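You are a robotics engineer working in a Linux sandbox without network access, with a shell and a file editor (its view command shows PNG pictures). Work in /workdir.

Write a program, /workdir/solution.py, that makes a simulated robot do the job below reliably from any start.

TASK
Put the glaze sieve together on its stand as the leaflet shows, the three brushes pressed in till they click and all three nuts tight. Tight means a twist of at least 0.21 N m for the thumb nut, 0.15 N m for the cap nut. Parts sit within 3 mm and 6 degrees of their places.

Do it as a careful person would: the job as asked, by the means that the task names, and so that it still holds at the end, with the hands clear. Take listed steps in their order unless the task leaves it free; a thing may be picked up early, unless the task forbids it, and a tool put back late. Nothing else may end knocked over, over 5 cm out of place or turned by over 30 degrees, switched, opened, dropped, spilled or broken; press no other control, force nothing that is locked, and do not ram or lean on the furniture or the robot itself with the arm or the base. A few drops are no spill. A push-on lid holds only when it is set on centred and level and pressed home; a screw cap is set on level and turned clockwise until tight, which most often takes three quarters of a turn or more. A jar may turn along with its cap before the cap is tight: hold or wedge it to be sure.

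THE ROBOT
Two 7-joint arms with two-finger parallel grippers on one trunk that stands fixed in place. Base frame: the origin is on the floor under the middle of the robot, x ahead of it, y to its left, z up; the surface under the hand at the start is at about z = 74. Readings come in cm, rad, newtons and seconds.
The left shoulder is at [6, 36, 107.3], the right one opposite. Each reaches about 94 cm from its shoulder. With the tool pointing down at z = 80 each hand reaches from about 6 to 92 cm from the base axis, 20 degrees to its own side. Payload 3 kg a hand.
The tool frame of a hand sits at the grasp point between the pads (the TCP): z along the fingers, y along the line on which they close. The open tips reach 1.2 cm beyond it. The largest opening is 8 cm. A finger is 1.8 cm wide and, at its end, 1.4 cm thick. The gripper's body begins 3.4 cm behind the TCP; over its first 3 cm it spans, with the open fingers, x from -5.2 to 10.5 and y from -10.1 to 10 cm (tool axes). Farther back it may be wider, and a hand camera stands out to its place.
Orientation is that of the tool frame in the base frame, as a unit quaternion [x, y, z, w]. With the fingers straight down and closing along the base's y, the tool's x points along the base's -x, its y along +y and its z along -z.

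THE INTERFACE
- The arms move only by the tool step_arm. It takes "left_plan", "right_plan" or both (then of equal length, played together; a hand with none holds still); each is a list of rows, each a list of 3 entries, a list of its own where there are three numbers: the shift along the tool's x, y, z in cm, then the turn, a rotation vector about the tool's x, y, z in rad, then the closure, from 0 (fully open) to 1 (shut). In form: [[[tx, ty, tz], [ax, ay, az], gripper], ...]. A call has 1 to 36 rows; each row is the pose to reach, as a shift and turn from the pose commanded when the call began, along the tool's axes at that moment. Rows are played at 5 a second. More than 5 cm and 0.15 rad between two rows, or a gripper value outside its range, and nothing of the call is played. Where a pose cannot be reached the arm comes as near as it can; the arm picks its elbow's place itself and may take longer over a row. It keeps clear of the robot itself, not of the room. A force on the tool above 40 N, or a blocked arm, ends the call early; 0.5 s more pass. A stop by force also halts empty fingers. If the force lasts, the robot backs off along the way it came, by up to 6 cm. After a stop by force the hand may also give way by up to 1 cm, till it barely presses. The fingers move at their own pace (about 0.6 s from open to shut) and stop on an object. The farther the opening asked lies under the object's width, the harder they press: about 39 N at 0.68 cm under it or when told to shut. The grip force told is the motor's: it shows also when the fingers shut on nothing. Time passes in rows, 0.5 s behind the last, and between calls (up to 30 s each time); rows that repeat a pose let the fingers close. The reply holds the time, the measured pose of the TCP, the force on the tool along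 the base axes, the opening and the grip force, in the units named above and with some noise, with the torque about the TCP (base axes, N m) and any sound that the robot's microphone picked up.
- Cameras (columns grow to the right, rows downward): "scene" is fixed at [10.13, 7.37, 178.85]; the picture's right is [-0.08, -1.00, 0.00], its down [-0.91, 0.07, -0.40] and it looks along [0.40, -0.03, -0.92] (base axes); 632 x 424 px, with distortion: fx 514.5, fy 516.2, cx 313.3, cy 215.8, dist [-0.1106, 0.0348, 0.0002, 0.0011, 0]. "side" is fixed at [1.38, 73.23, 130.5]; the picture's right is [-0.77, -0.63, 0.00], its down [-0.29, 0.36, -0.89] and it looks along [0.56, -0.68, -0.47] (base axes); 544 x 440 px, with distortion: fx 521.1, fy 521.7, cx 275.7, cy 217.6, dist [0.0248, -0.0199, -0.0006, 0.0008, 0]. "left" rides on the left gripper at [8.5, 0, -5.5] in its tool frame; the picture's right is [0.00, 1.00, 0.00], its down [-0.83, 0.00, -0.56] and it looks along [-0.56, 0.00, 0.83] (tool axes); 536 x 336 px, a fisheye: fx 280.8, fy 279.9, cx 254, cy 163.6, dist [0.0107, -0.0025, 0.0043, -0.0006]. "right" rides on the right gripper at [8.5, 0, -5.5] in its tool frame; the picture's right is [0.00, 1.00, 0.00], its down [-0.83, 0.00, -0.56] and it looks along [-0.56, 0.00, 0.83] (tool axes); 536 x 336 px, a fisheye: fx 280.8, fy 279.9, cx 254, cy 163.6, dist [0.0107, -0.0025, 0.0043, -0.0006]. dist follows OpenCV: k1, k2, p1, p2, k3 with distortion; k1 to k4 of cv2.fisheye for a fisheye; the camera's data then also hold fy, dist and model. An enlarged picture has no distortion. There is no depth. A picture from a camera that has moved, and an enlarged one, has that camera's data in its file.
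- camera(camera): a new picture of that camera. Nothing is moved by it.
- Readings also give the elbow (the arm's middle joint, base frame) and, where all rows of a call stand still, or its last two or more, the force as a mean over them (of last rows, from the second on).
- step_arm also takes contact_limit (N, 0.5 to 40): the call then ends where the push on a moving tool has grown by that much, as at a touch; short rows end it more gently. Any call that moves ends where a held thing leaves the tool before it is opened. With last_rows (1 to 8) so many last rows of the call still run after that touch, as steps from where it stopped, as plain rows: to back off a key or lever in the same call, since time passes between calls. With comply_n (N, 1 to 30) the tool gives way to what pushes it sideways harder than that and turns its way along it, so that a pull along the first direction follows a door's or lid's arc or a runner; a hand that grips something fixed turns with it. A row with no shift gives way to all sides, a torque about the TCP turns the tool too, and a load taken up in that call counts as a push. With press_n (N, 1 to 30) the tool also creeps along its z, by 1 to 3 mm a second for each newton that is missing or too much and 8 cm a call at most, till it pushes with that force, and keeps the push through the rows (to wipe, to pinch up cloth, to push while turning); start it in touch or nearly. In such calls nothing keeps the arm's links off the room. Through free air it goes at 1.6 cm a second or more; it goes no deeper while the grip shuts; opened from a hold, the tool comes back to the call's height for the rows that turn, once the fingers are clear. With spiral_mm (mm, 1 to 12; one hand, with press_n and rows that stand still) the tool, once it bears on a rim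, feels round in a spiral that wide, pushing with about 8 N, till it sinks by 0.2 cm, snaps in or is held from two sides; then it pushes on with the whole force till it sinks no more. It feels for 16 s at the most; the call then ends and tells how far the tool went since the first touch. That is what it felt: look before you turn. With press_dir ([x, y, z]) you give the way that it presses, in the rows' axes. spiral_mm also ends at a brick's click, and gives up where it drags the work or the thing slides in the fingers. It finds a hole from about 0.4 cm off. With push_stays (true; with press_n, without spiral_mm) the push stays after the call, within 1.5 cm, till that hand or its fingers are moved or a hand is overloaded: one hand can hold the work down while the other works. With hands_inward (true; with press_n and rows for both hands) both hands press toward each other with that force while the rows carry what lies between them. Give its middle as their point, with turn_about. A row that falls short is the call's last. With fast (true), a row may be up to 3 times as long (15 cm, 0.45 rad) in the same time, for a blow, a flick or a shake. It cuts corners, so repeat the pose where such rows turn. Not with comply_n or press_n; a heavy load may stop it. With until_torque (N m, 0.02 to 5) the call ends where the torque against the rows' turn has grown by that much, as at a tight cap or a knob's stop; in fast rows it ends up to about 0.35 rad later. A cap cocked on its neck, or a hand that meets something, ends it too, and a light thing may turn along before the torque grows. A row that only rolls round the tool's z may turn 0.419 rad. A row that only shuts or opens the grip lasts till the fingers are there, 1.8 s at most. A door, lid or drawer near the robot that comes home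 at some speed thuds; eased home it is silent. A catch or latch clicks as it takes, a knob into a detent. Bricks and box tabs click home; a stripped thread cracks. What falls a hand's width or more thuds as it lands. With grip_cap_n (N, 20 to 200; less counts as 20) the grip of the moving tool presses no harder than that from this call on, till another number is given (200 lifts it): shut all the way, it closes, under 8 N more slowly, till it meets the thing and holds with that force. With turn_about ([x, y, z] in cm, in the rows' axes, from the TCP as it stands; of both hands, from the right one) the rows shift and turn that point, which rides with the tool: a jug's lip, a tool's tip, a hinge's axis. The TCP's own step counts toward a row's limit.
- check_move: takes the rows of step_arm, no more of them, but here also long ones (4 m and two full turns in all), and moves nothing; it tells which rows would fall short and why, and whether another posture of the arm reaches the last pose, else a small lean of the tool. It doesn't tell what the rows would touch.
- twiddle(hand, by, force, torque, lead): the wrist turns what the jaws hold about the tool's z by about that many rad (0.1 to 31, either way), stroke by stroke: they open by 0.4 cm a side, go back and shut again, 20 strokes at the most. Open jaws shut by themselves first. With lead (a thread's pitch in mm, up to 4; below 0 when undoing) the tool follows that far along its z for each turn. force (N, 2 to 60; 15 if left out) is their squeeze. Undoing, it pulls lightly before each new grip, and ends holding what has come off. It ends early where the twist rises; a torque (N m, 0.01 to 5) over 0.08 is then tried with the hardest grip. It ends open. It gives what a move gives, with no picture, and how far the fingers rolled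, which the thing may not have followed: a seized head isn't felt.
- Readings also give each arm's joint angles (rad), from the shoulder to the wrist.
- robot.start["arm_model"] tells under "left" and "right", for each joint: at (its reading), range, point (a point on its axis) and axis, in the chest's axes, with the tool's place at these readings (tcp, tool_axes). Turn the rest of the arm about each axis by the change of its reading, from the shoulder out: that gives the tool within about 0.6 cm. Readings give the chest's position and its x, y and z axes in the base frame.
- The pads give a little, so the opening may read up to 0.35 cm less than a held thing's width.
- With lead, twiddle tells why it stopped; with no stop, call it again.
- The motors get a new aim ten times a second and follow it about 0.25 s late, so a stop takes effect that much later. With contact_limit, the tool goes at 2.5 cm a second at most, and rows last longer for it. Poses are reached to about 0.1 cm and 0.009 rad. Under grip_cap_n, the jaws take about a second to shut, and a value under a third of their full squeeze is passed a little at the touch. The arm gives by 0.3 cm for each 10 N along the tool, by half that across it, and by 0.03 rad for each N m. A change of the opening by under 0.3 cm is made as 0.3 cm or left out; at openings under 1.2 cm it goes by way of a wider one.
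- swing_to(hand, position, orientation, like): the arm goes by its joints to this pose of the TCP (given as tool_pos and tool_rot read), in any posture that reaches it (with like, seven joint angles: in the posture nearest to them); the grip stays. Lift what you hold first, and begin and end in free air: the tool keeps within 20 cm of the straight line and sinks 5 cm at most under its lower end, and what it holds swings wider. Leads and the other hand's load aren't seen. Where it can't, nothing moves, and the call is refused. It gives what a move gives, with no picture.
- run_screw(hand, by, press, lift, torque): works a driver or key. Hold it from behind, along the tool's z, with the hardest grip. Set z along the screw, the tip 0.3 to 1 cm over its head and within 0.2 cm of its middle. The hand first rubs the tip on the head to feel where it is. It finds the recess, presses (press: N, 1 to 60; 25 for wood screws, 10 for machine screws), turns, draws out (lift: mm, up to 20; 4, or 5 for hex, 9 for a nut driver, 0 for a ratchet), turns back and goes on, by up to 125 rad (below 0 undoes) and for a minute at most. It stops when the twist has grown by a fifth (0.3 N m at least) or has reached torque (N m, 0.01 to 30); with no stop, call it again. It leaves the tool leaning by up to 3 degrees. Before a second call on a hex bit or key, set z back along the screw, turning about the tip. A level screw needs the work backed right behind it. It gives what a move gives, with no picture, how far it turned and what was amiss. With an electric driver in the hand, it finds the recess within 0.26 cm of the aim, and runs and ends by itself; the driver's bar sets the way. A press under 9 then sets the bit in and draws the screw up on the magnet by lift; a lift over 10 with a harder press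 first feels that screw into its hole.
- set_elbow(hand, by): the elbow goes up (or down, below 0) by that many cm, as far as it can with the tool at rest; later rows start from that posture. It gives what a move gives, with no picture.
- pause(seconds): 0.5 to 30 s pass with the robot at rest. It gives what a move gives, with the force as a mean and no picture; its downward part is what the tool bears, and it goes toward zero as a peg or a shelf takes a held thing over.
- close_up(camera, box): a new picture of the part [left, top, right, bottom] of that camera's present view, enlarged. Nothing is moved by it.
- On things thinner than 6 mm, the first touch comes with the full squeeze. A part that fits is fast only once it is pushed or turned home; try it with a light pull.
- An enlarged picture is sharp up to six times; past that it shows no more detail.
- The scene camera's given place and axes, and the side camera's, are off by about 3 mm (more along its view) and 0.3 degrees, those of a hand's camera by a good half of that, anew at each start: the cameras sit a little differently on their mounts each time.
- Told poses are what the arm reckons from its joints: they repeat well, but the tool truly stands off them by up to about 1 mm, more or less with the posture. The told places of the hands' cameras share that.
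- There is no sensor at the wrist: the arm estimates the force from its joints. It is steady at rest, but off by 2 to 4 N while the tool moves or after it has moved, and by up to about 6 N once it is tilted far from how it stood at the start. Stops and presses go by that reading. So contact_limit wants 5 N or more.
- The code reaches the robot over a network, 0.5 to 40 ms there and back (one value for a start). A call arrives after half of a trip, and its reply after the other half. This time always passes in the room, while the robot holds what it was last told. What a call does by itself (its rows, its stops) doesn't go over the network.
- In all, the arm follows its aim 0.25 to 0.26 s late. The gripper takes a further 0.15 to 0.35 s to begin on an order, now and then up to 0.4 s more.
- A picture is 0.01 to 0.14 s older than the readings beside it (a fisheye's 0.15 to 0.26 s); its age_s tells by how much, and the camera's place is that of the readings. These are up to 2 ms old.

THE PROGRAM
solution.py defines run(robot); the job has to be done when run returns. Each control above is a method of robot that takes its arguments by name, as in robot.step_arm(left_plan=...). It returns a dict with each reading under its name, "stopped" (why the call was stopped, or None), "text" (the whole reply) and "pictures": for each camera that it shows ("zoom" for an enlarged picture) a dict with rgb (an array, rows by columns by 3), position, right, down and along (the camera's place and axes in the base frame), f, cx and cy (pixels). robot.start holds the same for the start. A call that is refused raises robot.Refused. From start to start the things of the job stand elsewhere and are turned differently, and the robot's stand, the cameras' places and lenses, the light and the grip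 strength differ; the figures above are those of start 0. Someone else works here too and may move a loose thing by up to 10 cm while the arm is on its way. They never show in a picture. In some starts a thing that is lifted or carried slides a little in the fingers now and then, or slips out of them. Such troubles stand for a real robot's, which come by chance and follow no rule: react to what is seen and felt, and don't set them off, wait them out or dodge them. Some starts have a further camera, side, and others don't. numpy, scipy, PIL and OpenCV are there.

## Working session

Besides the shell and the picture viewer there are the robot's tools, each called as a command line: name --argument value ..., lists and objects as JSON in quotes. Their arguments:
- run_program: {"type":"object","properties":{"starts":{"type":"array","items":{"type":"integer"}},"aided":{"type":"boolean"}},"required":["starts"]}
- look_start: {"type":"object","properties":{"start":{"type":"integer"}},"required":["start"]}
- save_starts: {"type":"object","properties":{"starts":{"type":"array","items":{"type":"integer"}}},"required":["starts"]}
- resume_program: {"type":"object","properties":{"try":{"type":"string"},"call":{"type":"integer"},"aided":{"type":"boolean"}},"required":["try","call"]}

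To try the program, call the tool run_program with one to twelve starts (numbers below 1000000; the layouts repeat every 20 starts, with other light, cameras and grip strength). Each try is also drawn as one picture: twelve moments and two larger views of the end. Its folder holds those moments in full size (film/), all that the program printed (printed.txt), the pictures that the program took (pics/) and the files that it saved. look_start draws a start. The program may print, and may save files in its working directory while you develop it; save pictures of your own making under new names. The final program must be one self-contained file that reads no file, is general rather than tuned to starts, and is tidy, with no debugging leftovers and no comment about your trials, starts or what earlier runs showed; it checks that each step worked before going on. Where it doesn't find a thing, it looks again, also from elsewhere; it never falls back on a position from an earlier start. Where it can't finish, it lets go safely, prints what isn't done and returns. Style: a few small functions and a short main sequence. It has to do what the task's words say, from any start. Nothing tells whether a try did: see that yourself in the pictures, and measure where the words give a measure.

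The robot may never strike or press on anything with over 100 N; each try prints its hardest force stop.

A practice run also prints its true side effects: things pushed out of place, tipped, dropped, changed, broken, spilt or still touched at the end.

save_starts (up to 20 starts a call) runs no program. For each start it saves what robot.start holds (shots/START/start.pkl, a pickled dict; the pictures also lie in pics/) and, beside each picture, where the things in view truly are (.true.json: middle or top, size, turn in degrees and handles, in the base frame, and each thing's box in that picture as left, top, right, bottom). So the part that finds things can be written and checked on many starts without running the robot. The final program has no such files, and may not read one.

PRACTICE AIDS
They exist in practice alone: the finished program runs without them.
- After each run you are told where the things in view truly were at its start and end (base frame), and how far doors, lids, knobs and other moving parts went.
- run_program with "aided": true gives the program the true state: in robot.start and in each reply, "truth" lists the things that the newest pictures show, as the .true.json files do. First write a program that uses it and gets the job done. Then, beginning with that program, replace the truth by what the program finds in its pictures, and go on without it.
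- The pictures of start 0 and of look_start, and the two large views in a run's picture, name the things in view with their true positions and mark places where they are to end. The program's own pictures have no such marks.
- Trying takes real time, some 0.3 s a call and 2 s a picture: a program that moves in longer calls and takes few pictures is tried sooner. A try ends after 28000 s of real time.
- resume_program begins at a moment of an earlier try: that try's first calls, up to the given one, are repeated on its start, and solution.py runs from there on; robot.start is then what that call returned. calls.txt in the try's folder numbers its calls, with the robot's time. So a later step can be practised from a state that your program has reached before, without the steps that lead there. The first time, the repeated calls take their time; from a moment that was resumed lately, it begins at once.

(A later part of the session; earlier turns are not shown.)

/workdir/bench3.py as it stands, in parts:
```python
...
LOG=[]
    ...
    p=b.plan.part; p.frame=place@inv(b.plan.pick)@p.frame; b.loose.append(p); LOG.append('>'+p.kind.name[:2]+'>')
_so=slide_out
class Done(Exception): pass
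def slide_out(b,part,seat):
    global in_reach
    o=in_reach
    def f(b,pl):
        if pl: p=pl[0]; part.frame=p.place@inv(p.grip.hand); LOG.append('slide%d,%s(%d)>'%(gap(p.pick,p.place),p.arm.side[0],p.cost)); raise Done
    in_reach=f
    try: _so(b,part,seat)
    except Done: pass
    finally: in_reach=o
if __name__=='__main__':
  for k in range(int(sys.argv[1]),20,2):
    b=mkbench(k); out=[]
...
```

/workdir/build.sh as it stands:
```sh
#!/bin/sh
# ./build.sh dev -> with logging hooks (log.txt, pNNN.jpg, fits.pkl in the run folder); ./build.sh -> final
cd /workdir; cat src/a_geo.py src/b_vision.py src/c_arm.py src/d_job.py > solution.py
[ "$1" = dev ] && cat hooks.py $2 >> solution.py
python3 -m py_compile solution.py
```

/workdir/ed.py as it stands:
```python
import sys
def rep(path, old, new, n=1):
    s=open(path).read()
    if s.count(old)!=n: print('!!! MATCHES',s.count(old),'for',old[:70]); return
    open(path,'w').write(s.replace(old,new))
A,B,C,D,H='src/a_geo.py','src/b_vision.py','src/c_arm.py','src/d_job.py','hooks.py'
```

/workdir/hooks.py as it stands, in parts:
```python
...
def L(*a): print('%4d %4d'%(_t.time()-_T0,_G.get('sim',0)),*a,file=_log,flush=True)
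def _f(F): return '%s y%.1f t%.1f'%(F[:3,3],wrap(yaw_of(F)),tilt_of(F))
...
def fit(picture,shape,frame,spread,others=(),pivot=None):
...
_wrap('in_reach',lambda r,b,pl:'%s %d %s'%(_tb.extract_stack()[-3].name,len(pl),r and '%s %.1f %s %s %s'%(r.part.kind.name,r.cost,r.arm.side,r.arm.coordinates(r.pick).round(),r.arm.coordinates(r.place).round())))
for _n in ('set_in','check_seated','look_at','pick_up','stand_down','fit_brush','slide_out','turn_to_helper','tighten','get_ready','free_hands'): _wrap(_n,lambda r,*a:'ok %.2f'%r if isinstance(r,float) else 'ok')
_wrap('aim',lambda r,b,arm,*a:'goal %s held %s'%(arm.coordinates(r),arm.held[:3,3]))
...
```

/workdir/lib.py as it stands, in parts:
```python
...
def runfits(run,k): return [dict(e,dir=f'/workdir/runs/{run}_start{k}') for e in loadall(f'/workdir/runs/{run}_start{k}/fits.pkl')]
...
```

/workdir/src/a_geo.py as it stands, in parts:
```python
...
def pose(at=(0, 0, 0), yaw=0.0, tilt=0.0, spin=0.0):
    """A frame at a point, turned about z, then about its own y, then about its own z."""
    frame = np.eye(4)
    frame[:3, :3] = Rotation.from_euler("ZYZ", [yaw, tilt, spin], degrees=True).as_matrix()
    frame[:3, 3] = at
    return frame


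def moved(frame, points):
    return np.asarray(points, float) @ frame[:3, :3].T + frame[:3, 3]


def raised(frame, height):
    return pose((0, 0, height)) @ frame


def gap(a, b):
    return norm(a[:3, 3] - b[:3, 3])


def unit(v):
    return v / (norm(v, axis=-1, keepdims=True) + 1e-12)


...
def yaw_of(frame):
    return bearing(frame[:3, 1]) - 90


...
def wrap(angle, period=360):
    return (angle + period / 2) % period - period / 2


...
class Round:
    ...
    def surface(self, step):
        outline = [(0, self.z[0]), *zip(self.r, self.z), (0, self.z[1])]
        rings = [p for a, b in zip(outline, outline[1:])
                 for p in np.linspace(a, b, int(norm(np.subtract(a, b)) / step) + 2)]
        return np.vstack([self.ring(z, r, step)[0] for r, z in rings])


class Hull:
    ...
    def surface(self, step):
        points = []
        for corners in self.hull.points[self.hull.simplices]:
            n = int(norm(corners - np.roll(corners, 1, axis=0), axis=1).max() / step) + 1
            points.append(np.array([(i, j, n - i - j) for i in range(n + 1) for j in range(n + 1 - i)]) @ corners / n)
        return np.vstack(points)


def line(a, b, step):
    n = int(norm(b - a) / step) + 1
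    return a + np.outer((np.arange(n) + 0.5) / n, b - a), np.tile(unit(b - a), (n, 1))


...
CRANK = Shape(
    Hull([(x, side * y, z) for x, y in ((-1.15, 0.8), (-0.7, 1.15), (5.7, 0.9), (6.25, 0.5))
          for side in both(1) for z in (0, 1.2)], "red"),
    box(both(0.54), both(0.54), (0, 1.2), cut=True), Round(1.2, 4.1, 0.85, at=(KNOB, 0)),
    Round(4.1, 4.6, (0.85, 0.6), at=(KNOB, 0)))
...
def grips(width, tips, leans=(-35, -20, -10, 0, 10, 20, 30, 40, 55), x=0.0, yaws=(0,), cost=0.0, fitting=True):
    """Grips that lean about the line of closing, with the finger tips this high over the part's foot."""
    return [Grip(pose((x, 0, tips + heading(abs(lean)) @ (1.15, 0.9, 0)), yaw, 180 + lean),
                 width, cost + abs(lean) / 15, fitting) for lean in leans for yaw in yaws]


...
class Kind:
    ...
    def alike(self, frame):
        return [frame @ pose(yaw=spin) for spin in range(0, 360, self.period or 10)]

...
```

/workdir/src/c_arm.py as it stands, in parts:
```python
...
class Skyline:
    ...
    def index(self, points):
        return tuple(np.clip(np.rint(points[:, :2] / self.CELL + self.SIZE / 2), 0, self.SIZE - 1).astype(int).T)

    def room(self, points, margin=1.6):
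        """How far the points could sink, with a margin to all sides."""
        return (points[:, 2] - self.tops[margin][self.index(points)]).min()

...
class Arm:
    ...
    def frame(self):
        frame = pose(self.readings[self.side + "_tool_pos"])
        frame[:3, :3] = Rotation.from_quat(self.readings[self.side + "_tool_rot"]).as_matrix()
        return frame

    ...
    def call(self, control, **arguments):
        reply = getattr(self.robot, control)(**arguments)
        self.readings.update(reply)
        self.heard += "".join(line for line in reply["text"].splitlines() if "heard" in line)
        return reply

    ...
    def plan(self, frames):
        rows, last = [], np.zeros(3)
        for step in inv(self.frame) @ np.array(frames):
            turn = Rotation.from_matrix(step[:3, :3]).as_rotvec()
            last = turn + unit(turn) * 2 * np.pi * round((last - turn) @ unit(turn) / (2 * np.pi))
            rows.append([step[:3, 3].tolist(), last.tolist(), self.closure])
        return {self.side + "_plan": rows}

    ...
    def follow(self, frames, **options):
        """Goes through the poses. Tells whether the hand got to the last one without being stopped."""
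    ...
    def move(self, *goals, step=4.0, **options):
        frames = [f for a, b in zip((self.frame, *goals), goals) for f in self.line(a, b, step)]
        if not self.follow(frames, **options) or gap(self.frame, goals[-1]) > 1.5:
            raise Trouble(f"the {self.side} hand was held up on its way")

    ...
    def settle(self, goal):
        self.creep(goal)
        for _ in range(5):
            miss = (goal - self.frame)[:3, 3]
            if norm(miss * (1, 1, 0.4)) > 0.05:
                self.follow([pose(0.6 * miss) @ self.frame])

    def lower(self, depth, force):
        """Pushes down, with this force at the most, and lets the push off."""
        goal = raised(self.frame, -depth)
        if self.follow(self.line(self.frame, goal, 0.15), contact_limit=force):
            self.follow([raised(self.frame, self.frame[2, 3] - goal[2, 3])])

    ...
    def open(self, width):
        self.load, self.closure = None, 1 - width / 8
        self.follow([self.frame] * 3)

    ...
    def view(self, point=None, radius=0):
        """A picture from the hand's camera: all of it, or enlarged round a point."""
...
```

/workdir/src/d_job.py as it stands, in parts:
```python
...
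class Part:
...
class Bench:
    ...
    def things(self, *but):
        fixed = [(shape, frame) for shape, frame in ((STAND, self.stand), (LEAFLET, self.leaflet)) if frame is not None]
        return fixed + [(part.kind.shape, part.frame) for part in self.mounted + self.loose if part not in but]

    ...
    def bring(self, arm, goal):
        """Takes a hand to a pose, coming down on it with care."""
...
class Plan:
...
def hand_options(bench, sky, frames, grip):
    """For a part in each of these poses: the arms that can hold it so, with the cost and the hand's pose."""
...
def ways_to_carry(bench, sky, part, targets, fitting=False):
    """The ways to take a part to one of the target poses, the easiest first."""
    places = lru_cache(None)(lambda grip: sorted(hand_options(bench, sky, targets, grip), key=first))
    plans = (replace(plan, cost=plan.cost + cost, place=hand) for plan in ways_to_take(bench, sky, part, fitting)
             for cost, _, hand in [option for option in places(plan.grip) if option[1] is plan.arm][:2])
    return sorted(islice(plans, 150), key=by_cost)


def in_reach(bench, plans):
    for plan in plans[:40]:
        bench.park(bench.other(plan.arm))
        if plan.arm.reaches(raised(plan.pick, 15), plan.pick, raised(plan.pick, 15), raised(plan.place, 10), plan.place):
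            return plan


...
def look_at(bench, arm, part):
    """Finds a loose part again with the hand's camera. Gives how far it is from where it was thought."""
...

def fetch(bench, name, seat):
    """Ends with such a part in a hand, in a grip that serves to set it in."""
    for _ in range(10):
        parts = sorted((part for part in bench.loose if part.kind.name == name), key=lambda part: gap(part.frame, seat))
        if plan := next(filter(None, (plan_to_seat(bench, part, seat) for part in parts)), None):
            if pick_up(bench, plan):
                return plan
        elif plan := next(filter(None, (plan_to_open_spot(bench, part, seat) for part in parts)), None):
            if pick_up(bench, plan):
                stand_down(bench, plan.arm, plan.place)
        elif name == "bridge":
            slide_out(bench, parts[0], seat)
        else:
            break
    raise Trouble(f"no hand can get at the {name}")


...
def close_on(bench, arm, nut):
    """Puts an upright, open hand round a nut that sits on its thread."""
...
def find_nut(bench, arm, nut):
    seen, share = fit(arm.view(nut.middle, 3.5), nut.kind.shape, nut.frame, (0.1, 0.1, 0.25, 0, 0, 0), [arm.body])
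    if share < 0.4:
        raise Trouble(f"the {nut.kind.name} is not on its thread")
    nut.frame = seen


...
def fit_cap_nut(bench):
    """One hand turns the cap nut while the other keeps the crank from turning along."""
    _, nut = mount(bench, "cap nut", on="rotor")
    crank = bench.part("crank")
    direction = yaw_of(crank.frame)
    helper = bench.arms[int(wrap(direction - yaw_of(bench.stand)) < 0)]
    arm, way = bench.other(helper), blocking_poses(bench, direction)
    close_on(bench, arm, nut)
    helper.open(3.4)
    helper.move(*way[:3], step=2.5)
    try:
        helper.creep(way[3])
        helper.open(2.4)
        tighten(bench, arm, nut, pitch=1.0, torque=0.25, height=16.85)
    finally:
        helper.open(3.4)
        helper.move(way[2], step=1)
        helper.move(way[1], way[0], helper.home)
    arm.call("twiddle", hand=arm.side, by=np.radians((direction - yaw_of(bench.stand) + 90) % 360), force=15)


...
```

View /workdir/v/a.png

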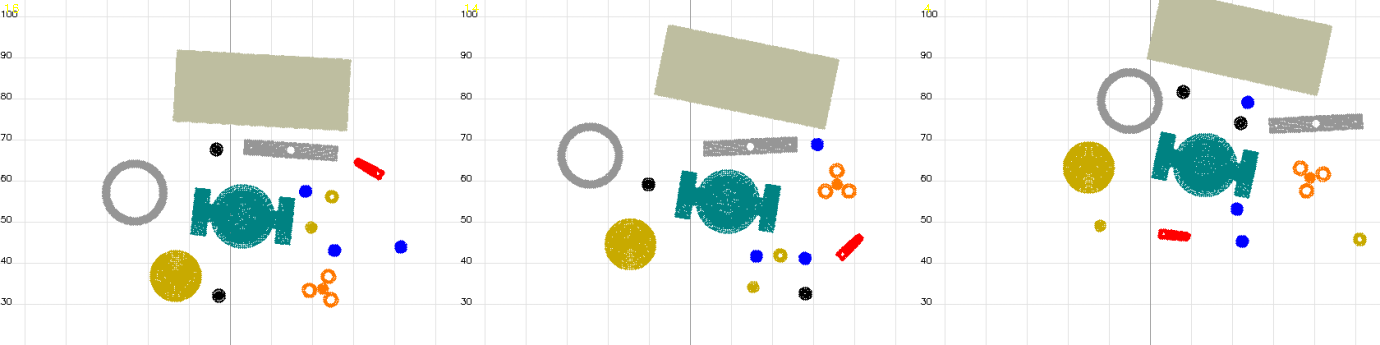

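```bash
cd /workdir && mkdir -p ex && cp -r src src_025 && cat > ex/drag.py <<'EOF'
def _drag(bench):
    part=next(p for p in bench.loose if p.kind.name=='bridge'); arm=bench.arms[1]
    for opening,x,shift,press in ((0,4,(8,0,0),7),(6,0,(3,-4,0),7),(0,-4,(-6,0,0),12)):
        if wrap(yaw_of(part.frame)+90)**2>90**2: part.frame=part.frame@pose(yaw=180)
        hand=part.frame@pose((x,0,1.2+1.15),90,180)
        arm.open(3); bench.bring(arm,raised(hand,2)); look_at(bench,arm,part); L('before',_f(part.frame),[(t['centre'],t['yaw']) for t in _G['truth'] if 'bridge' in t['name']])
        hand=part.frame@pose((x,0,1.2+1.15),90,180)
        arm.open(opening); arm.settle(raised(hand,.5)); arm.lower(.7,6)
        a=arm.frame; goal=pose(part.frame[:3,:3]@shift)@arm.frame
        arm.follow(arm.line(arm.frame,goal,.6),press_n=press)
        part.frame=pose((arm.frame-a)[:3,3]*(1,1,0))@part.frame; L('expected',_f(part.frame))
        arm.move(raised(arm.frame,4),step=1); arm.open(4)
        with suppress(Trouble): look_at(bench,arm,part)
        L('after',_f(part.frame),[(t['centre'],t['yaw']) for t in _G['truth'] if 'bridge' in t['name']])
STEPS=[('drag',_drag)]
EOF
./build.sh dev ex/drag.py
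```

```text
(no output)
```

run_program --starts '[2]' --aided true

```text
start 2: the program ran to its end; ended at 139 s after 114 calls; force stops 0; side effects: none; picture: runs/026_start2/film.png
truly, at the start (base frame, cm): mesh screen middle [39.9, 26.7, 75.8], turned -170.0 degrees; brush rotor middle [43.0, -15.5, 78.9], turned -30.0 degrees; sieve hopper middle [60.2, 35.0, 77.0], turned -56.0 degrees; sieve bridge middle [70.0, -24.0, 74.6], turned -88.0 degrees; brass bush middle [58.6, -13.0, 75.1], turned -155.0 degrees; sieve crank middle [51.3, -35.2, 76.3], turned 98.0 degrees; sieve brush middle [81.4, -28.4, 75.7], turned -111.0 degrees; sieve brush middle [75.6, -15.1, 75.7], turned 36.0 degrees; sieve brush middle [79.8, -22.2, 75.7], turned -157.0 degrees; thumb nut middle [72.9, 1.0, 74.7], turned -166.0 degrees; thumb nut middle [62.9, -20.4, 74.7], turned -136.0 degrees; cap nut middle [45.3, 5.1, 74.9], turned 92.0 degrees; catch bowl middle [57.5, 2.6, 76.3], turned 2.0 degrees; leaflet middle [89.9, 4.3, 87.3], turned -86.0 degrees
truly, at the end (base frame, cm): mesh screen middle [39.9, 26.7, 75.8], turned -170.0 degrees; brush rotor middle [43.0, -15.5, 78.9], turned -30.0 degrees; sieve hopper middle [60.2, 35.0, 77.0], turned -56.0 degrees; sieve bridge middle [66.5, -28.9, 74.6], turned -88.0 degrees; brass bush middle [58.6, -13.0, 75.1], turned -155.0 degrees; sieve crank middle [51.3, -35.2, 76.3], turned 98.0 degrees; sieve brush middle [81.4, -28.4, 75.7], turned -111.0 degrees; sieve brush middle [75.6, -15.1, 75.7], turned 36.0 degrees; sieve brush middle [79.8, -22.2, 75.7], turned -157.0 degrees; thumb nut middle [72.9, 1.0, 74.7], turned -166.0 degrees; thumb nut middle [62.9, -20.4, 74.7], turned -136.0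 degrees; cap nut middle [45.3, 5.1, 74.9], turned 92.0 degrees
The sieve is together.
real 130 s
```

```bash
cd /workdir && ./lg 026 2 get_ready 50
```

```text
 83 41 get_ready ok
 90 77 recognise p043 bridge r2 0.77 [ 69.99 -23.95 74. ] y92.1 t0.0
 90 77 look_at ok 0.29
 90 77 before [ 69.99 -23.95 74. ] y-87.9 t0.0 [([70.0, -24.0, 74.6], -88.0)]
 93 82 step_arm 72 right {'cl': 6} [70.16, -27.94, 76.44] F [-0.8, -0.2, -0.5] w 0.0 ['row 5 (right hand): CONTACT
 96 86 step_arm 73 right {'press_n': 7} [70.56, -35.75, 76.45] F [-0.8, 3.2, 7.9] w 0.0 []
 96 86 expected [ 70.39 -31.76 74. ] y-87.9 t0.0
 99 90 recognise p044 bridge r2 0.70 [ 70.39 -31.82 74. ] y91.8 t0.0
 99 90 look_at ok 0.08
 99 90 after [ 70.39 -31.82 74. ] y-88.2 t0.0 [([70.4, -31.8, 74.6], -88.0)]
 103 97 recognise p045 bridge r2 0.77 [ 70.44 -31.83 74. ] y92.0 t0.0
 103 97 look_at ok 0.07
 103 97 before [ 70.44 -31.83 74. ] y-88.0 t0.0 [([70.4, -31.8, 74.6], -88.0)]
 107 103 step_arm 89 right {'cl': 6} [70.44, -31.81, 76.46] F [0.7, -0.8, -0.3] w 6.01 ['row 5 (right hand): CONTACT
 109 106 step_arm 90 right {'press_n': 7} [66.65, -34.85, 76.45] F [2.2, 0.2, 7.1] w 5.98 []
 109 106 expected [ 66.65 -34.87 74. ] y-88.0 t0.0
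 112 111 recognise p046 bridge r2 0.75 [ 66.67 -34.85 74. ] y91.5 t0.0
 112 111 look_at ok 0.11
 112 111 after [ 66.67 -34.85 74. ] y-88.5 t0.0 [([66.7, -34.9, 74.6], -88.0)]
 116 117 recognise p047 bridge r2 0.82 [ 66.68 -34.83 74. ] y91.6 t0.0
 116 117 look_at ok 0.04
 116 117 before [ 66.68 -34.83 74. ] y-88.4 t0.0 [([66.7, -34.9, 74.6], -88.0)]
 120 124 step_arm 107 right {'cl': 6} [66.53, -30.91, 76.44] F [-0.3, -1.0, -1.1] w 0.0 ['row 5 (right hand): CONTACT
 123 127 step_arm 108 right {'press_n': 12} [66.67, -25.18, 76.42] F [-0.8, -6.7, 12.8] w 0.0 []
 123 127 expected [ 66.82 -29.1 74. ] y-88.4 t0.0
 126 131 recognise p048 bridge r2 0.78 [ 66.53 -28.84 74. ] y91.8 t0.0
 126 131 look_at ok 0.42
 126 131 after [ 66.53 -28.84 74. ] y-88.2 t0.0 [([66.5, -28.9, 74.6], -88.0)]
 130 139 free_hands ok
```

```bash
cd /workdir
python3 - <<'EOF'
from ed import *
s=open(D).read()
a=s.index('def slide_out'); b=s.index('def fetch')
s=s[:a]+'''def plan_to_slide(bench, part, seat):
    """A plan to draw a flat part over the table, under the finger tips, to where a hand can take it."""
    kind, sky, plans = part.kind, bench.sky(part), []
    sole = kind.shape.surface()[kind.shape.surface()[:, 2] < 0.1] + (0, 0, 0.2)
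    for shift in sorted(product(range(-36, 37, 3), range(-6, 7, 2), [0]), key=norm)[1:]:
        way = [part.frame @ pose(at) for at in np.linspace(0, shift, int(norm(shift) / 2) + 2)]
        if len(plans) > 12 or gap(way[-1], bench.stand) > 42 or any(sky.room(moved(f, sole), 0.8) < 0 for f in way):
            continue
        onward = ways_to_carry(bench, sky, Part(kind, way[-1]), kind.alike(seat), True)
        for grip in grips(2, kind.shape.high[2], (-20, 0, 20), yaws=range(0, 360, 15)) if onward else ():
            options = [{arm: cost for cost, arm, _ in hand_options(bench, sky, [f], grip)} for f in way]
            plans += [Plan(max(costs[arm] for costs in options) + grip.cost + 2 * onward[0].cost + norm(shift) / 6,
                           part, arm, grip, way[0] @ grip.hand, way[-1] @ grip.hand)
                      for arm in bench.arms if all(arm in costs for costs in options)]
    return in_reach(bench, sorted(plans, key=by_cost))


def slide(bench, plan):
    arm, part = plan.arm, plan.part
    arm.open(plan.grip.opening)
    bench.bring(arm, raised(plan.pick, 2))
    if look_at(bench, arm, part) < 1:
        arm.lower(2.2, 6)
        arm.follow(arm.line(arm.frame, raised(plan.place, (arm.frame - plan.place)[2, 3]), 0.7),
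                   press_n=7, press_dir=(-arm.frame[2, :3]).tolist())
        part.frame = pose((arm.frame - plan.pick)[:3, 3] * (1, 1, 0)) @ part.frame
        arm.move(raised(arm.frame, 4), step=1)
        look_at(bench, arm, part)


'''+s[b:]
open(D,'w').write(s)
rep(D,'''        elif name == "bridge":
            slide_out(bench, parts[0], seat)
''','''        elif name == "bridge" and (plan := plan_to_slide(bench, parts[0], seat)):
            slide(bench, plan)
''')
rep(H,"'slide_out'","'slide'")
s=open('bench3.py').read()
a=s.index('_so=slide_out'); b=s.index("if __name__")
s=s[:a]+'''def slide(b,p): p.part.frame=p.place@inv(p.grip.hand); LOG.append('slide%s,%s(%d)>'%((p.place-p.pick)[:2,3].round(),p.arm.side[0],p.cost))
'''+s[b:].replace("range(int(sys.argv[1]),20,2)","(range(int(sys.argv[1]),20,2) if len(sys.argv)==2 else map(int,sys.argv[2:]))")
open('bench3.py','w').write(s)
EOF
time OMP_NUM_THREADS=1 python3 bench3.py - 16 14 4
python3 - <<'EOF'
from lib import *
E=runfits('025',2)
for t in E[-1]['truth']: print(t)
EOF
```

```text
16 sc:l0 ro:l0 br:r10 br:r10 br:r10 ho:l55 br:slide[-6. -3.],r(13)>r-24 bu:r0 th:l10 th:r0 cr:r0 ca:r-10
14 sc:r0 ro:r0 br:r10 br:r10 br:r10 ho:l55 br:slide[ -5. -18.],r(16)>r35 bu:r0 th:l0 th:r20 cr:r0 ca:r0
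4 R0(8)>TH>sc:l-20 ro:r0 br:r10 br:r10 br:r10 ho:l55 br:slide[-2. -0.],r(14)>r-24 bu:r0 th:r0 th:r-20 cr:r0>cr>r10 ca:r0
{'name': 'mesh screen', 'centre': [57.5, 2.5, 82.2], 'size': [12.2, 12.2, 3.6], 'yaw': -170.0, 'tilt': 0, 'foot_top_z': [80.4, 84.0]}
{'name': 'brush rotor', 'centre': [58.2, 2.9, 87.1], 'size': [9.1, 8.1, 9.7], 'yaw': -64.0, 'tilt': 0, 'foot_top_z': [82.2, 91.9]}
{'name': 'sieve hopper', 'centre': [57.5, 2.6, 84.0], 'size': [15.6, 15.6, 6.0], 'yaw': -50.0, 'tilt': 0, 'foot_top_z': [81.0, 87.0]}
{'name': 'sieve bridge', 'centre': [57.5, 2.5, 87.6], 'size': [22.4, 3.4, 1.2], 'yaw': -88.0, 'tilt': 0, 'foot_top_z': [87.0, 88.2]}
{'name': 'brass bush', 'centre': [57.5, 2.5, 88.1], 'size': [3.0, 3.0, 2.2], 'yaw': -132.0, 'tilt': 0, 'foot_top_z': [87.0, 89.2]}
{'name': 'sieve crank', 'centre': [58.8, 0.4, 91.9], 'size': [7.4, 2.3, 4.6], 'yaw': -59.0, 'tilt': 0, 'foot_top_z': [89.6, 94.2]}
{'name': 'sieve brush', 'centre': [57.2, -0.8, 82.6], 'size': [2.8, 2.8, 3.4], 'yaw': 3.0, 'tilt': 0, 'foot_top_z': [81.0, 84.3]}
{'name': 'sieve brush', 'centre': [60.4, 3.9, 82.6], 'size': [2.8, 2.8, 3.4], 'yaw': -119.0, 'tilt': 0, 'foot_top_z': [81.0, 84.3]}
{'name': 'sieve brush', 'centre': [54.8, 4.4, 82.6], 'size': [2.8, 2.8, 3.4], 'yaw': 126.0, 'tilt': 0, 'foot_top_z': [81.0, 84.3]}
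{'name': 'thumb nut', 'centre': [57.2, 12.3, 89.0], 'size': [3.0, 3.0, 1.5], 'yaw': 33.0, 'tilt': 0, 'foot_top_z': [88.2, 89.7]}
{'name': 'thumb nut', 'centre': [57.9, -7.1, 89.0], 'size': [3.0, 3.0, 1.5], 'yaw': -143.0, 'tilt': 0, 'foot_top_z': [88.2, 89.7]}
{'name': 'cap nut', 'centre': [57.5, 2.5, 91.7], 'size': [2.6, 2.6, 1.8], 'yaw': 4.0, 'tilt': 0, 'foot_top_z': [90.8, 92.6]}
{'name': 'catch bowl', 'centre': [57.5, 2.6, 76.3], 'size': [12.5, 12.5, 4.6], 'yaw': 2.0, 'tilt': 0, 'foot_top_z': [74.0, 78.6]}
{'name': 'leaflet', 'centre': [89.9, 4.3, 87.3], 'size': [42.0, 19.3, 26.5], 'yaw': -86.0, 'tilt': 0, 'foot_top_z': [74.0, 100.5]}
real	1m32.738s
user	1m31.538s
sys	0m0.821s
```

```bash
cd /workdir && python3 - <<'EOF'
from ed import *
rep(D,'''    arm.call("twiddle", hand=arm.side, by=np.radians((direction - yaw_of(bench.stand) + 90) % 360), force=15)
''','''    point_crank(bench, arm, crank)


def point_crank(bench, arm, crank):
    """Turns the crank by the cap nut till it points to the right, as in the leaflet's view from above."""
    seen, _ = fit(arm.view(crank.middle, 6), CRANK, crank.frame, (0.1, 0.1, 0.1, 0, 0, 4), [*bench.things(crank), arm.body])
    arm.call("twiddle", hand=arm.side, by=float(np.radians((yaw_of(seen) - yaw_of(bench.stand) + 88) % 360)), force=15)
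''')
EOF
cat > ex/quick.py <<'EOF'
def tighten(bench, arm, nut, pitch, torque, height):
    close_on(bench, arm, nut)
    arm.call("twiddle", hand=arm.side, by=3.5, force=15, torque=torque, lead=pitch)
    find_nut(bench, arm, nut)
    close_on(bench, arm, nut)
def point_crank(bench, arm, crank):
    fit(arm.view(crank.middle, 6), CRANK, crank.frame, (0.1, 0.1, 0.1, 0, 0, 4), [*bench.things(crank), arm.body])
EOF
./build.sh dev ex/quick.py
```

```text
(no output)
```

run_program --starts '[116,114,104,100]' --aided true

```text
start 116: the program ran to its end; ended at 271 s after 198 calls; force stops 0; side effects: none; picture: runs/027_start116/film.png
truly, at the start (base frame, cm): mesh screen middle [36.8, 13.1, 75.8], turned 1.0 degrees; brush rotor middle [33.0, -23.1, 78.9], turned 126.0 degrees; sieve hopper middle [57.1, 23.2, 77.0], turned 9.0 degrees; sieve bridge middle [67.4, -14.8, 74.6], turned 86.0 degrees; brass bush middle [56.1, -24.9, 75.1], turned -145.0 degrees; sieve crank middle [63.0, -33.8, 76.3], turned 60.0 degrees; sieve brush middle [57.4, -18.4, 75.7], turned -10.0 degrees; sieve brush middle [43.9, -41.6, 75.7], turned -79.0 degrees; sieve brush middle [43.0, -25.5, 75.7], turned 127.0 degrees; thumb nut middle [67.6, 3.3, 74.7], turned 141.0 degrees; thumb nut middle [32.0, 2.7, 74.7], turned -166.0 degrees; cap nut middle [48.6, -19.9, 74.9], turned -1.0 degrees; catch bowl middle [51.3, -3.1, 76.3], turned -6.0 degrees; leaflet middle [82.6, -8.0, 87.3], turned -93.0 degrees
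truly, at the end (base frame, cm): mesh screen middle [51.3, -3.0, 82.2], turned 15.0 degrees; brush rotor middle [51.5, -3.8, 87.1], turned -165.0 degrees; sieve hopper middle [57.1, 23.2, 77.0], turned 9.0 degrees; sieve bridge middle [67.4, -14.8, 74.6], turned 86.0 degrees; brass bush middle [56.1, -24.9, 75.1], turned -145.0 degrees; sieve crank middle [63.0, -33.8, 76.3], turned 60.0 degrees; sieve brush middle [48.1, -2.2, 82.6], turned 45.0 degrees; sieve brush middle [43.9, -41.6, 75.7], turned -79.0 degrees; sieve brush middle [52.1, -6.2, 82.8], turned 15.0 degrees; thumb nut middle [67.6, 3.3, 74.7], turned 141.0 degrees; thumb nut middle [32.0, 2.7, 74.7], turned -166.0 degrees; cap nut middle [48.6, -19.9, 74.9], turned -1.0 degrees
Stopped: the brush does not click. Not done: brush 2, brush 3, hopper, bridge, bush, left thumb nut, right thumb nut, crank, cap nut.
real 271 s

start 114: the program ran to its end; ended at 284 s after 204 calls; force stops 0; side effects: none; picture: runs/027_start114/film.png
truly, at the start (base frame, cm): mesh screen middle [44.5, 14.5, 75.8], turned -178.0 degrees; brush rotor middle [59.9, -35.8, 78.9], turned -89.0 degrees; sieve hopper middle [66.1, 24.3, 77.0], turned -72.0 degrees; sieve bridge middle [68.3, -14.7, 74.6], turned -87.0 degrees; brass bush middle [41.8, -22.0, 75.1], turned 135.0 degrees; sieve crank middle [43.9, -39.0, 76.3], turned -46.0 degrees; sieve brush middle [41.6, -16.2, 75.7], turned 31.0 degrees; sieve brush middle [68.8, -31.0, 75.7], turned 61.0 degrees; sieve brush middle [41.1, -28.0, 75.7], turned 112.0 degrees; thumb nut middle [59.1, 10.1, 74.7], turned 8.0 degrees; thumb nut middle [32.5, -28.1, 74.7], turned 67.0 degrees; cap nut middle [34.1, -15.4, 74.9], turned 8.0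 degrees; catch bowl middle [54.9, -9.2, 76.3], turned -9.0 degrees; leaflet middle [86.2, -14.1, 87.3], turned -102.0 degrees
truly, at the end (base frame, cm): mesh screen middle [55.0, -9.2, 82.2], turned 133.0 degrees; brush rotor middle [55.6, -8.6, 87.1], turned -41.0 degrees; sieve hopper middle [66.1, 24.3, 77.0], turned -72.0 degrees; sieve bridge middle [68.3, -14.7, 74.6], turned -87.0 degrees; brass bush middle [41.8, -22.0, 75.1], turned 135.0 degrees; sieve crank middle [43.9, -39.0, 76.3], turned -46.0 degrees; sieve brush middle [57.2, -6.7, 82.6], turned -89.0 degrees; sieve brush middle [68.8, -31.0, 75.7], turned 61.0 degrees; sieve brush middle [51.8, -8.6, 82.8], turned -121.0 degrees; thumb nut middle [59.1, 10.1, 74.7], turned 8.0 degrees; thumb nut middle [32.5, -28.1, 74.7], turned 67.0 degrees; cap nut middle [34.1, -15.4, 74.9], turned 8.0 degrees
Stopped: the brush does not click. Not done: brush 2, brush 3, hopper, bridge, bush, left thumb nut, right thumb nut, crank, cap nut.
real 286 s

start 104: the program ran to its end; ended at 274 s after 212 calls; force stops 1, the hardest at 40 N; side effects: none; picture: runs/027_start104/film.png
truly, at the start (base frame, cm): mesh screen middle [63.2, 14.9, 75.8], turned 180.0 degrees; brush rotor middle [61.3, -38.4, 78.9], turned -45.0 degrees; sieve hopper middle [79.4, 4.9, 77.0], turned -104.0 degrees; sieve bridge middle [73.9, -40.4, 74.6], turned -87.0 degrees; brass bush middle [45.7, -51.1, 75.1], turned 153.0 degrees; sieve crank middle [46.7, -5.9, 76.3], turned -96.0 degrees; sieve brush middle [45.2, -22.5, 75.7], turned 6.0 degrees; sieve brush middle [53.1, -21.2, 75.7], turned 98.0 degrees; sieve brush middle [79.1, -23.8, 75.7], turned 178.0 degrees; thumb nut middle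 [74.0, -22.1, 74.7], turned -140.0 degrees; thumb nut middle [81.6, -8.0, 74.7], turned -87.0 degrees; cap nut middle [49.0, 12.1, 74.9], turned -9.0 degrees; catch bowl middle [63.8, -13.4, 76.3], turned -12.0 degrees
truly, at the end (base frame, cm): mesh screen middle [63.9, -13.4, 82.2], turned -172.0 degrees; brush rotor middle [64.5, -12.8, 87.1], turned -48.0 degrees; sieve hopper middle [79.4, 4.9, 77.0], turned -104.0 degrees; sieve bridge middle [73.9, -40.4, 74.6], turned -87.0 degrees; brass bush middle [45.7, -51.1, 75.1], turned 153.0 degrees; sieve crank middle [46.7, -5.9, 76.3], turned -96.0 degrees; sieve brush middle [60.8, -12.4, 82.8], turned 114.0 degrees; sieve brush middle [66.4, -11.2, 82.6], turned 132.0 degrees; sieve brush middle [79.1, -23.8, 75.7], turned 178.0 degrees; thumb nut middle [74.0, -22.1, 74.7], turned -140.0 degrees; thumb nut middle [81.6, -8.0, 74.7], turned -87.0 degrees; cap nut middle [49.0, 12.1, 74.9], turned -9.0 degrees
Stopped: the brush does not click. Not done: brush 2, brush 3, hopper, bridge, bush, left thumb nut, right thumb nut, crank, cap nut.
real 276 s

start 100: the program ran to its end; ended at 314 s after 242 calls; force stops 0; side effects: none; picture: runs/027_start100/film.png
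truly, at the start (base frame, cm): mesh screen middle [35.0, 27.5, 75.8], turned 96.0 degrees; brush rotor middle [45.6, -13.3, 78.9], turned -34.0 degrees; sieve hopper middle [54.1, 34.0, 77.0], turned -86.0 degrees; sieve bridge middle [73.4, -25.4, 74.6], turned 150.0 degrees; brass bush middle [50.0, -30.1, 75.1], turned 29.0 degrees; sieve crank middle [68.9, 4.3, 76.3], turned -107.0 degrees; sieve brush middle [62.5, 11.1, 75.7], turned -116.0 degrees; sieve brush middle [65.8, -7.2, 75.7], turned -179.0 degrees; sieve brush middle [57.0, -12.2, 75.7], turned 117.0 degrees; thumb nut middle [59.9, 21.5, 74.7], turned -22.0 degrees; thumb nut middle [38.2, 9.0, 74.7], turned -146.0 degrees; cap nut middle [36.2, 2.5, 74.9], turned -9.0 degrees; leaflet middle [82.9, 11.7, 87.3], turned -85.0 degrees; catch bowl middle [50.6, 8.0, 76.3], turned 6.0 degrees
truly, at the end (base frame, cm): mesh screen middle [50.7, 8.0, 82.2], turned 52.0 degrees; brush rotor middle [51.1, 8.8, 87.1], turned -28.0 degrees; sieve hopper middle [54.1, 34.0, 77.0], turned -86.0 degrees; sieve bridge middle [73.4, -25.4, 74.6], turned 150.0 degrees; brass bush middle [50.0, -30.1, 75.1], turned 29.0 degrees; sieve crank middle [68.9, 4.3, 76.3], turned -107.0 degrees; sieve brush middle [52.3, 10.9, 82.6], turned -32.0 degrees; sieve brush middle [65.8, -7.2, 75.7], turned -179.0 degrees; sieve brush middle [47.4, 7.9, 82.8], turned -115.0 degrees; thumb nut middle [59.9, 21.5, 74.7], turned -22.0 degrees; thumb nut middle [38.2, 9.0, 74.7], turned -146.0 degrees; cap nut middle [36.2, 2.5, 74.9], turned -9.0 degrees
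the brush slipped out of the fingers; looking again
Stopped: the brush does not click. Not done: brush 2, brush 3, hopper, bridge, bush, left thumb nut, right thumb nut, crank, cap nut.
real 321 s
```

```bash
cd /workdir; for s in 116 114 104 100; do echo == $s; ./lg 027 $s "MOUNT brush" 200 | grep "in_reach\|step_arm\|check_seated p\|TROUBLE" | cut -c1-175 | sed 's/(right hand): //; s/(left hand): //'; done
```

```text
== 116
 175 152 in_reach plan_to_seat 141 brush 2.8 right [ 57. -18. 77. 110. -0. 10.] [ 48. -3. 84. 174. 0. 10.]
 201 189 step_arm 148 right {'cl': 10} [48.0, -2.72, 84.49] F [0.3, -1.1, 4.7] w 2.68 []
 205 194 fit check_seated p052 BRUSH 0.83 [48.06 -2.7 80.97] y64.1 t0.5 d [0.01 0.07 0.02] ERR [-0.04 -0. -0.15] y53 t0
 209 199 step_arm 156 right {'cl': 24} [48.04, -2.67, 85.56] F [0.3, 0.1, 1.6] w 0.0 ['heard: snap', 'row 13 CONTACT
 214 200 in_reach plan_to_seat 150 brush 3.1 right [ 43. -25. 77. 60. 0. 10.] [ 53. -6. 84. -67. 0. 10.]
 237 237 step_arm 180 right {'cl': 10} [52.76, -6.14, 84.45] F [-0.4, -0.5, 4.1] w 2.7 []
 241 241 fit check_seated p056 BRUSH 0.80 [52.65 -6.16 81.06] y-127.0 t0.6 d [-0.02 0. 0.11] ERR [-0.05 0.01 -0.07] y0 t0
 245 247 step_arm 188 right {'cl': 24} [52.81, -6.15, 85.62] F [1.3, -2.5, 3.3] w 0.0 ['row 12 CONTACT
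 251 251 step_arm 190 right {'cl': 32} [52.75, -6.24, 85.61] F [2.0, -3.6, 5.0] w 0.0 ['row 14 CONTACT
 257 256 step_arm 192 right {'cl': 36} [52.78, -6.3, 85.6] F [1.4, -1.8, 2.9] w 0.0 ['row 16 CONTACT
 265 260 step_arm 194 right {'cl': 36} [52.8, -6.19, 85.62] F [1.1, -2.4, 5.2] w 0.0 ['row 16 CONTACT
 266 261 fit_brush TROUBLE the brush does not click
== 114
 175 148 in_reach plan_to_seat 97 brush 2.0 right [ 42. -16. 77. 40. 0. 10.] [57. -7. 84. 71. 0. 10.]
 184 162 in_reach plan_to_seat 16 brush 4.2 right [ 45. -10. 78. 180. 0. 20.] [57. -7. 85. 61. 0. 20.]
 211 200 step_arm 152 right {'cl': 10} [56.89, -6.75, 84.83] F [1.7, -0.6, 3.4] w 2.66 []
 216 205 fit check_seated p056 BRUSH 0.89 [56.86 -6.75 81.07] y-118.9 t0.3 d [-0.02 -0.01 0.12] ERR [-0.06 0.05 -0.05] y-86 t0
 220 211 step_arm 160 right {'cl': 24} [56.93, -6.71, 85.64] F [1.0, -0.9, 0.8] w 0.0 ['heard: snap', 'row 13 CONTACT
 224 212 in_reach plan_to_seat 150 brush 2.5 right [ 41. -28. 77. 50. -0. 10.] [ 52. -9. 84. 170. 0. 10.]
 249 249 step_arm 186 right {'cl': 10} [51.55, -8.68, 84.58] F [0.2, -2.1, 9.9] w 2.66 []
 254 254 fit check_seated p060 BRUSH 0.88 [51.57 -8.76 81.12] y120.5 t0.2 d [0.03 0. 0.17] ERR [ 0.06 -0.04 -0. ] y-131 t0
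 258 259 step_arm 194 right {'cl': 24} [51.47, -8.61, 85.63] F [-1.0, -0.9, 6.1] w 0.0 ['row 12 CONTACT
 264 264 step_arm 196 right {'cl': 32} [51.49, -8.76, 85.63] F [-1.5, -1.7, 5.3] w 0.0 ['row 14 CONTACT
 272 268 step_arm 198 right {'cl': 36} [51.52, -8.78, 85.62] F [-0.6, -1.3, 4.3] w 0.0 ['row 15 CONTACT
 280 272 step_arm 200 right {'cl': 36} [51.51, -8.7, 85.62] F [0.3, -1.9, 4.2] w 0.0 ['row 15 CONTACT
 281 273 fit_brush TROUBLE the brush does not click
== 104
 175 155 in_reach plan_to_open_spot 2 None
 178 155 in_reach plan_to_open_spot 2 None
 179 155 in_reach plan_to_seat 46 brush 3.4 right [ 53. -21. 77. 30. 0. 10.] [ 66. -11. 84. 67. 0. 10.]
 202 192 step_arm 157 right {'cl': 10} [66.08, -11.09, 84.46] F [1.9, -2.7, 5.8] w 2.69 []
 206 196 fit check_seated p054 BRUSH 0.91 [ 66.02 -11.11 81.01] y37.4 t0.5 d [-0.04 -0.01 0.06] ERR [ 0.01 -0. -0.12] y135 t0
 211 203 step_arm 165 right {'cl': 24} [66.08, -11.08, 85.55] F [0.8, 0.3, 4.2] w 0.0 ['heard: snap', 'row 14 CONTACT
 214 204 in_reach plan_to_open_spot 2 None
 216 204 in_reach plan_to_open_spot 2 None
 218 204 in_reach plan_to_seat 150 brush 2.5 right [ 45. -23. 77. 60. 0. 10.] [ 61. -13. 84. 167. 0. 10.]
 241 240 step_arm 194 right {'cl': 10} [60.67, -12.61, 84.48] F [2.2, 1.9, 5.9] w 2.67 []
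 245 245 fit check_seated p058 BRUSH 0.85 [ 60.63 -12.68 81.03] y107.0 t0.8 d [-0.02 -0.04 0.08] ERR [ 0.11 -0.06 -0.1 ] y113 t0
 250 251 step_arm 202 right {'cl': 24} [60.63, -12.57, 85.62] F [0.2, -0.9, 4.1] w 0.0 ['row 13 CONTACT
 254 254 step_arm 204 right {'cl': 32} [60.65, -12.65, 85.62] F [0.4, 1.4, 3.4] w 0.0 ['row 10 the force on the tool passed its limit at 40 N (the readings 
 261 258 step_arm 206 right {'cl': 36} [60.66, -12.58, 85.6] F [0.2, 0.5, 3.6] w 0.0 ['row 15 CONTACT
 269 262 step_arm 208 right {'cl': 36} [60.72, -12.5, 85.61] F [-1.0, 0.3, 6.6] w 0.0 ['row 15 CONTACT
 271 263 fit_brush TROUBLE the brush does not click
== 100
 168 141 in_reach plan_to_seat 66 brush 3.3 left [ 62. 11. 77. -20. 0. 10.] [52. 11. 84. 66. 0. 10.]
 191 175 step_arm 142 left {'cl': 10} [51.97, 11.11, 84.46] F [-1.6, 1.1, 7.2] w 2.64 []
 195 179 fit check_seated p055 BRUSH 0.88 [51.84 11.03 80.97] y86.3 t0.2 d [-0.07 0.02 0.02] ERR [-0.06 -0.06 -0.15] y-30 t0
 199 185 step_arm 150 left {'cl': 24} [52.05, 11.11, 85.54] F [-0.9, 0.3, 2.7] w 0.0 ['heard: snap', 'row 12 CONTACT
 207 196 in_reach plan_to_seat 150 brush 2.8 right [ 57. -12. 77. 70. 0. 10.] [ 47. 8. 84. 187. 0. 10.]
 218 217 step_arm 168 right {} [55.51, -9.16, 84.8] F [-1.2, 1.3, 0.4] w 0.0 ['row 4 the held thing left the tool; the commanded pose is now the measured on
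 218 217 set_in TROUBLE the brush slipped out of the fingers
 254 227 in_reach plan_to_seat 150 brush 2.8 right [ 56. -10. 77. 90. 0. 10.] [ 47. 8. 84. 187. 0. 10.]
 280 279 step_arm 224 right {'cl': 10} [47.42, 7.68, 84.45] F [0.5, -0.1, 8.0] w 2.66 []
 285 284 fit check_seated p088 BRUSH 0.86 [47.48 7.58 81.06] y97.1 t0.6 d [0. 0.03 0.11] ERR [ 0.16 -0.01 -0.06] y-123 t0
 291 290 step_arm 232 right {'cl': 24} [47.37, 7.7, 85.62] F [-1.3, -0.7, 4.8] w 0.0 ['row 13 CONTACT
 297 294 step_arm 234 right {'cl': 32} [47.25, 7.57, 85.61] F [-2.8, -1.0, 5.5] w 0.0 ['row 14 CONTACT
 306 298 step_arm 236 right {'cl': 36} [47.34, 7.71, 85.61] F [-2.1, -0.5, 6.2] w 0.0 ['row 16 CONTACT
 314 302 step_arm 238 right {'cl': 36} [47.45, 7.72, 85.6] F [-0.7, 0.5, 5.0] w 0.0 ['row 15 CONTACT
 316 303 fit_brush TROUBLE the brush does not click
```

```bash
cd /workdir && for f in runs/01[7-9]_*/log.txt runs/02[0-3]_*/log.txt; do grep -H "contact_limit': 32\|plan.* brush" $f | sed 's/runs.//; s/.log.txt//; s/  */ /g' | cut -c1-150; done | head -40
cat > ex/press.py <<'EOF'
def _run(robot):
    rd=dict(robot.start); arm=Arm(robot,'right',rd); arm.closure=1
    def show(tag):
        r=robot.camera(camera='right'); T=r['truth']
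        L(tag,arm.frame[:3,3],rd['right_ft_force'],[(t['name'][-5:],t['centre'],t['yaw'],t['tilt'],t['foot_top_z']) for t in T if t['centre'][2]>80 and t['name']!='leaflet'])
    show('start'); above=arm.frame
    for d in (.5,.7,.9,1.2,1.5):
        arm.follow(arm.line(arm.frame,raised(above,-d),.15)); show('d%.1f'%d)
        arm.move(above,step=.5)
    for inward in (.7,1.4):
        a=pose(inward*unit(above[:3,0]*(1,1,0)))@above; arm.move(a,step=.5)
        arm.follow(arm.line(arm.frame,raised(a,-1.5),.15)); show('in%.1f'%inward); arm.move(a,step=.5)
EOF
./build.sh dev ex/press.py
```

```text
021_start2: 161 147 make_plan brush True None
021_start2: 195 147 make_plan brush True None
021_start2: 229 147 make_plan brush True None
021_start2: 260 147 make_plan brush False None
021_start2: 295 147 make_plan brush False None
021_start2: 332 147 make_plan brush False None
021_start2: 361 165 make_plan brush True ('right', array([ 75.41, -15.28, 77.49, 150. , 0. , 10. ]), array([ 55.76, 5.38, 84.44, 122.14, 0. , 10. ]))
021_start2: 394 227 step_arm 549 right {'contact_limit': 32} [55.98, 5.64, 84.23] F [-4.5, -5.1, 34.5] w 2.66 ["right joints allow a turn about the to
021_start2: 472 332 make_plan brush True ('right', array([ 79.61, -22.45, 77.49, 80. , 0. , 10. ]), array([ 55.81, 5.42, 84.44, 121.93, 0. , 10. ]))
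021_start2: 559 464 make_plan brush True ('right', array([ 42.59, 15.96, 77.49, 130. , 0. , 10. ]), array([ 55.81, 5.42, 84.44, 121.93, 0. , 10. ]))
021_start2: 650 595 make_plan brush True ('right', array([ 42.65, 15.9 , 77.49, 130. , 0. , 10. ]), array([ 55.81, 5.42, 84.44, 121.93, 0. , 10. ]))
021_start2: 759 744 make_plan brush True ('right', array([ 42.69, 15.89, 77.49, 130. , 0. , 10. ]), array([ 55.81, 5.42, 84.44, 121.93, 0. , 10. ]))
022_start10: 265 199 make_plan brush True ('right', array([ 72.34, -1.79, 77.49, 170. , 0. , 10. ]), array([ 60.56, -3.06, 84.44, -10.69, 0. , 10. ]))
022_start10: 330 233 make_plan brush True ('right', array([ 72.83, -0.94, 77.49, 170. , 0. , 10. ]), array([ 60.56, -3.06, 84.44, -10.69, 0. , 10. ]))
022_start10: 567 390 make_plan brush True ('left', array([ 45.68, 20.06, 77.49, -70. , 0. , 10. ]), array([ 60.56, -3.06, 84.44, -10.69, 0. , 10. ]))
022_start10: 601 441 step_arm 360 left {'contact_limit': 32} [60.68, -2.24, 84.39] F [-0.8, 1.5, 4.0] w 2.63 ['heard: snap', 'hardest press of base, t
022_start10: 610 453 make_plan brush True ('right', array([ 48.65, -32.07, 77.49, 60. , 0. , 10. ]), array([ 55.45, 0.52, 84.44, 103.02, 0. , 10. ]))
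022_start10: 654 500 step_arm 401 right {'contact_limit': 32} [55.75, 0.58, 84.35] F [-0.8, -2.3, 2.5] w 2.66 ['heard: snap', 'hardest press of base, 
022_start10: 659 504 make_plan brush True ('right', array([ 62.78, -38.27, 77.49, 40. , 0. , 10. ]), array([ 55.7 , -5.29, 84.44, 221.09, 0. , 10. ]))
022_start10: 840 604 step_arm 466 right {'contact_limit': 32} [56.26, -5.34, 84.26] F [-3.0, -4.8, 5.6] w 2.66 ['heard: snap', 'hardest press of base,
022_start7: 190 143 make_plan brush True ('right', array([ 42.09, 2.08, 77.49, 220. , 0. , 10. ]), array([ 49.03, 15.25, 84.44, 118.95, 0. , 10. ]))
022_start7: 251 195 step_arm 149 right {'contact_limit': 32} [49.26, 15.21, 84.32] F [0.8, 1.6, -0.2] w 2.64 ['heard: snap', 'stopped in row 13 (right
022_start7: 256 199 make_plan brush True ('right', array([ 69.04, -12.14, 77.49, 180. , 0. , 10. ]), array([ 49.04, 9.43, 84.44, 239.13, 0. , 10. ]))
022_start7: 300 239 step_arm 180 right {'contact_limit': 32} [48.86, 9.67, 84.18] F [1.0, 0.3, 1.4] w 2.65 ['heard: snap', 'stopped in row 14 (right h
022_start7: 312 254 make_plan brush True ('left', array([ 30.47, -25.64, 77.49, -170. , 0. , 10. ]), array([54.05, 12.03, 84.44, -5.16, 0. , 10. ]))
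022_start7: 514 369 step_arm 253 left {'contact_limit': 32} [54.12, 12.32, 84.25] F [-1.0, 1.3, 2.5] w 2.65 ['stopped in row 10 (left hand): the force
022_start7: 519 372 step_arm 254 left {'contact_limit': 32} [54.16, 12.3, 84.18] F [-3.2, -1.0, 5.6] w 2.65 ['stopped in row 10 (left hand): the force
022_start7: 525 374 step_arm 255 left {'contact_limit': 32} [54.17, 12.35, 84.16] F [-2.4, 2.3, 7.4] w 2.65 ['stopped in row 10 (left hand): the force
022_start7: 573 399 make_plan brush True ('left', array([ 35.76, -11.91, 77.49, -100. , 0. , 10. ]), array([54.05, 12.03, 84.44, -5.16, 0. , 10. ]))
022_start7: 617 440 make_plan brush True ('left', array([ 35.91, -11.93, 77.49, -100. , 0. , 10. ]), array([54.05, 12.03, 84.44, -5.16, 0. , 10. ]))
022_start7: 727 527 step_arm 378 left {'contact_limit': 32} [53.78, 12.43, 84.11] F [0.1, -0.3, 1.4] w 2.65 ['heard: snap', 'stopped in row 12 (left h
023_start10: 146 151 make_plan brush True ('right', array([ 72.35, -1.79, 77.49, 170. , 0. , 10. ]), array([ 60.58, -2.96, 84.44, -10.6 , 0. , 10. ]))
023_start10: 186 175 make_plan brush True ('right', array([ 72.35, -1.79, 77.49, 170. , 0. , 10. ]), array([ 60.58, -2.96, 84.44, -10.6 , 0. , 10. ]))
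023_start10: 229 213 make_plan brush True ('right', array([ 72.35, -1.79, 77.49, 170. , 0. , 10. ]), array([ 60.58, -2.96, 84.44, -10.6 , 0. , 10. ]))
023_start10: 277 261 make_plan brush True ('right', array([ 72.35, -1.79, 77.49, 170. , 0. , 10. ]), array([ 60.58, -2.96, 84.44, -10.6 , 0. , 10. ]))
023_start10: 321 307 make_plan brush True ('right', array([ 72.35, -1.79, 77.49, 170. , 0. , 10. ]), array([ 60.58, -2.96, 84.44, -10.6 , 0. , 10. ]))
023_start10: 367 352 make_plan brush True ('right', array([ 72.35, -1.79, 77.49, 170. , 0. , 10. ]), array([ 60.58, -2.96, 84.44, -10.6 , 0. , 10. ]))
023_start2: 142 144 make_plan brush True ('right', array([ 75.45, -15.28, 77.49, 150. , 0. , 10. ]), array([ 55.64, 5.39, 84.44, 122.17, 0. , 10. ]))
023_start2: 174 190 step_arm 146 right {'contact_limit': 32} [55.81, 5.45, 84.31] F [1.3, -0.2, 1.0] w 2.66 ['heard: snap', 'stopped in row 14 (right 
023_start2: 177 193 make_plan brush True Nonegrep: runs/01[7-9]_*/log.txt: No such file or directory
```

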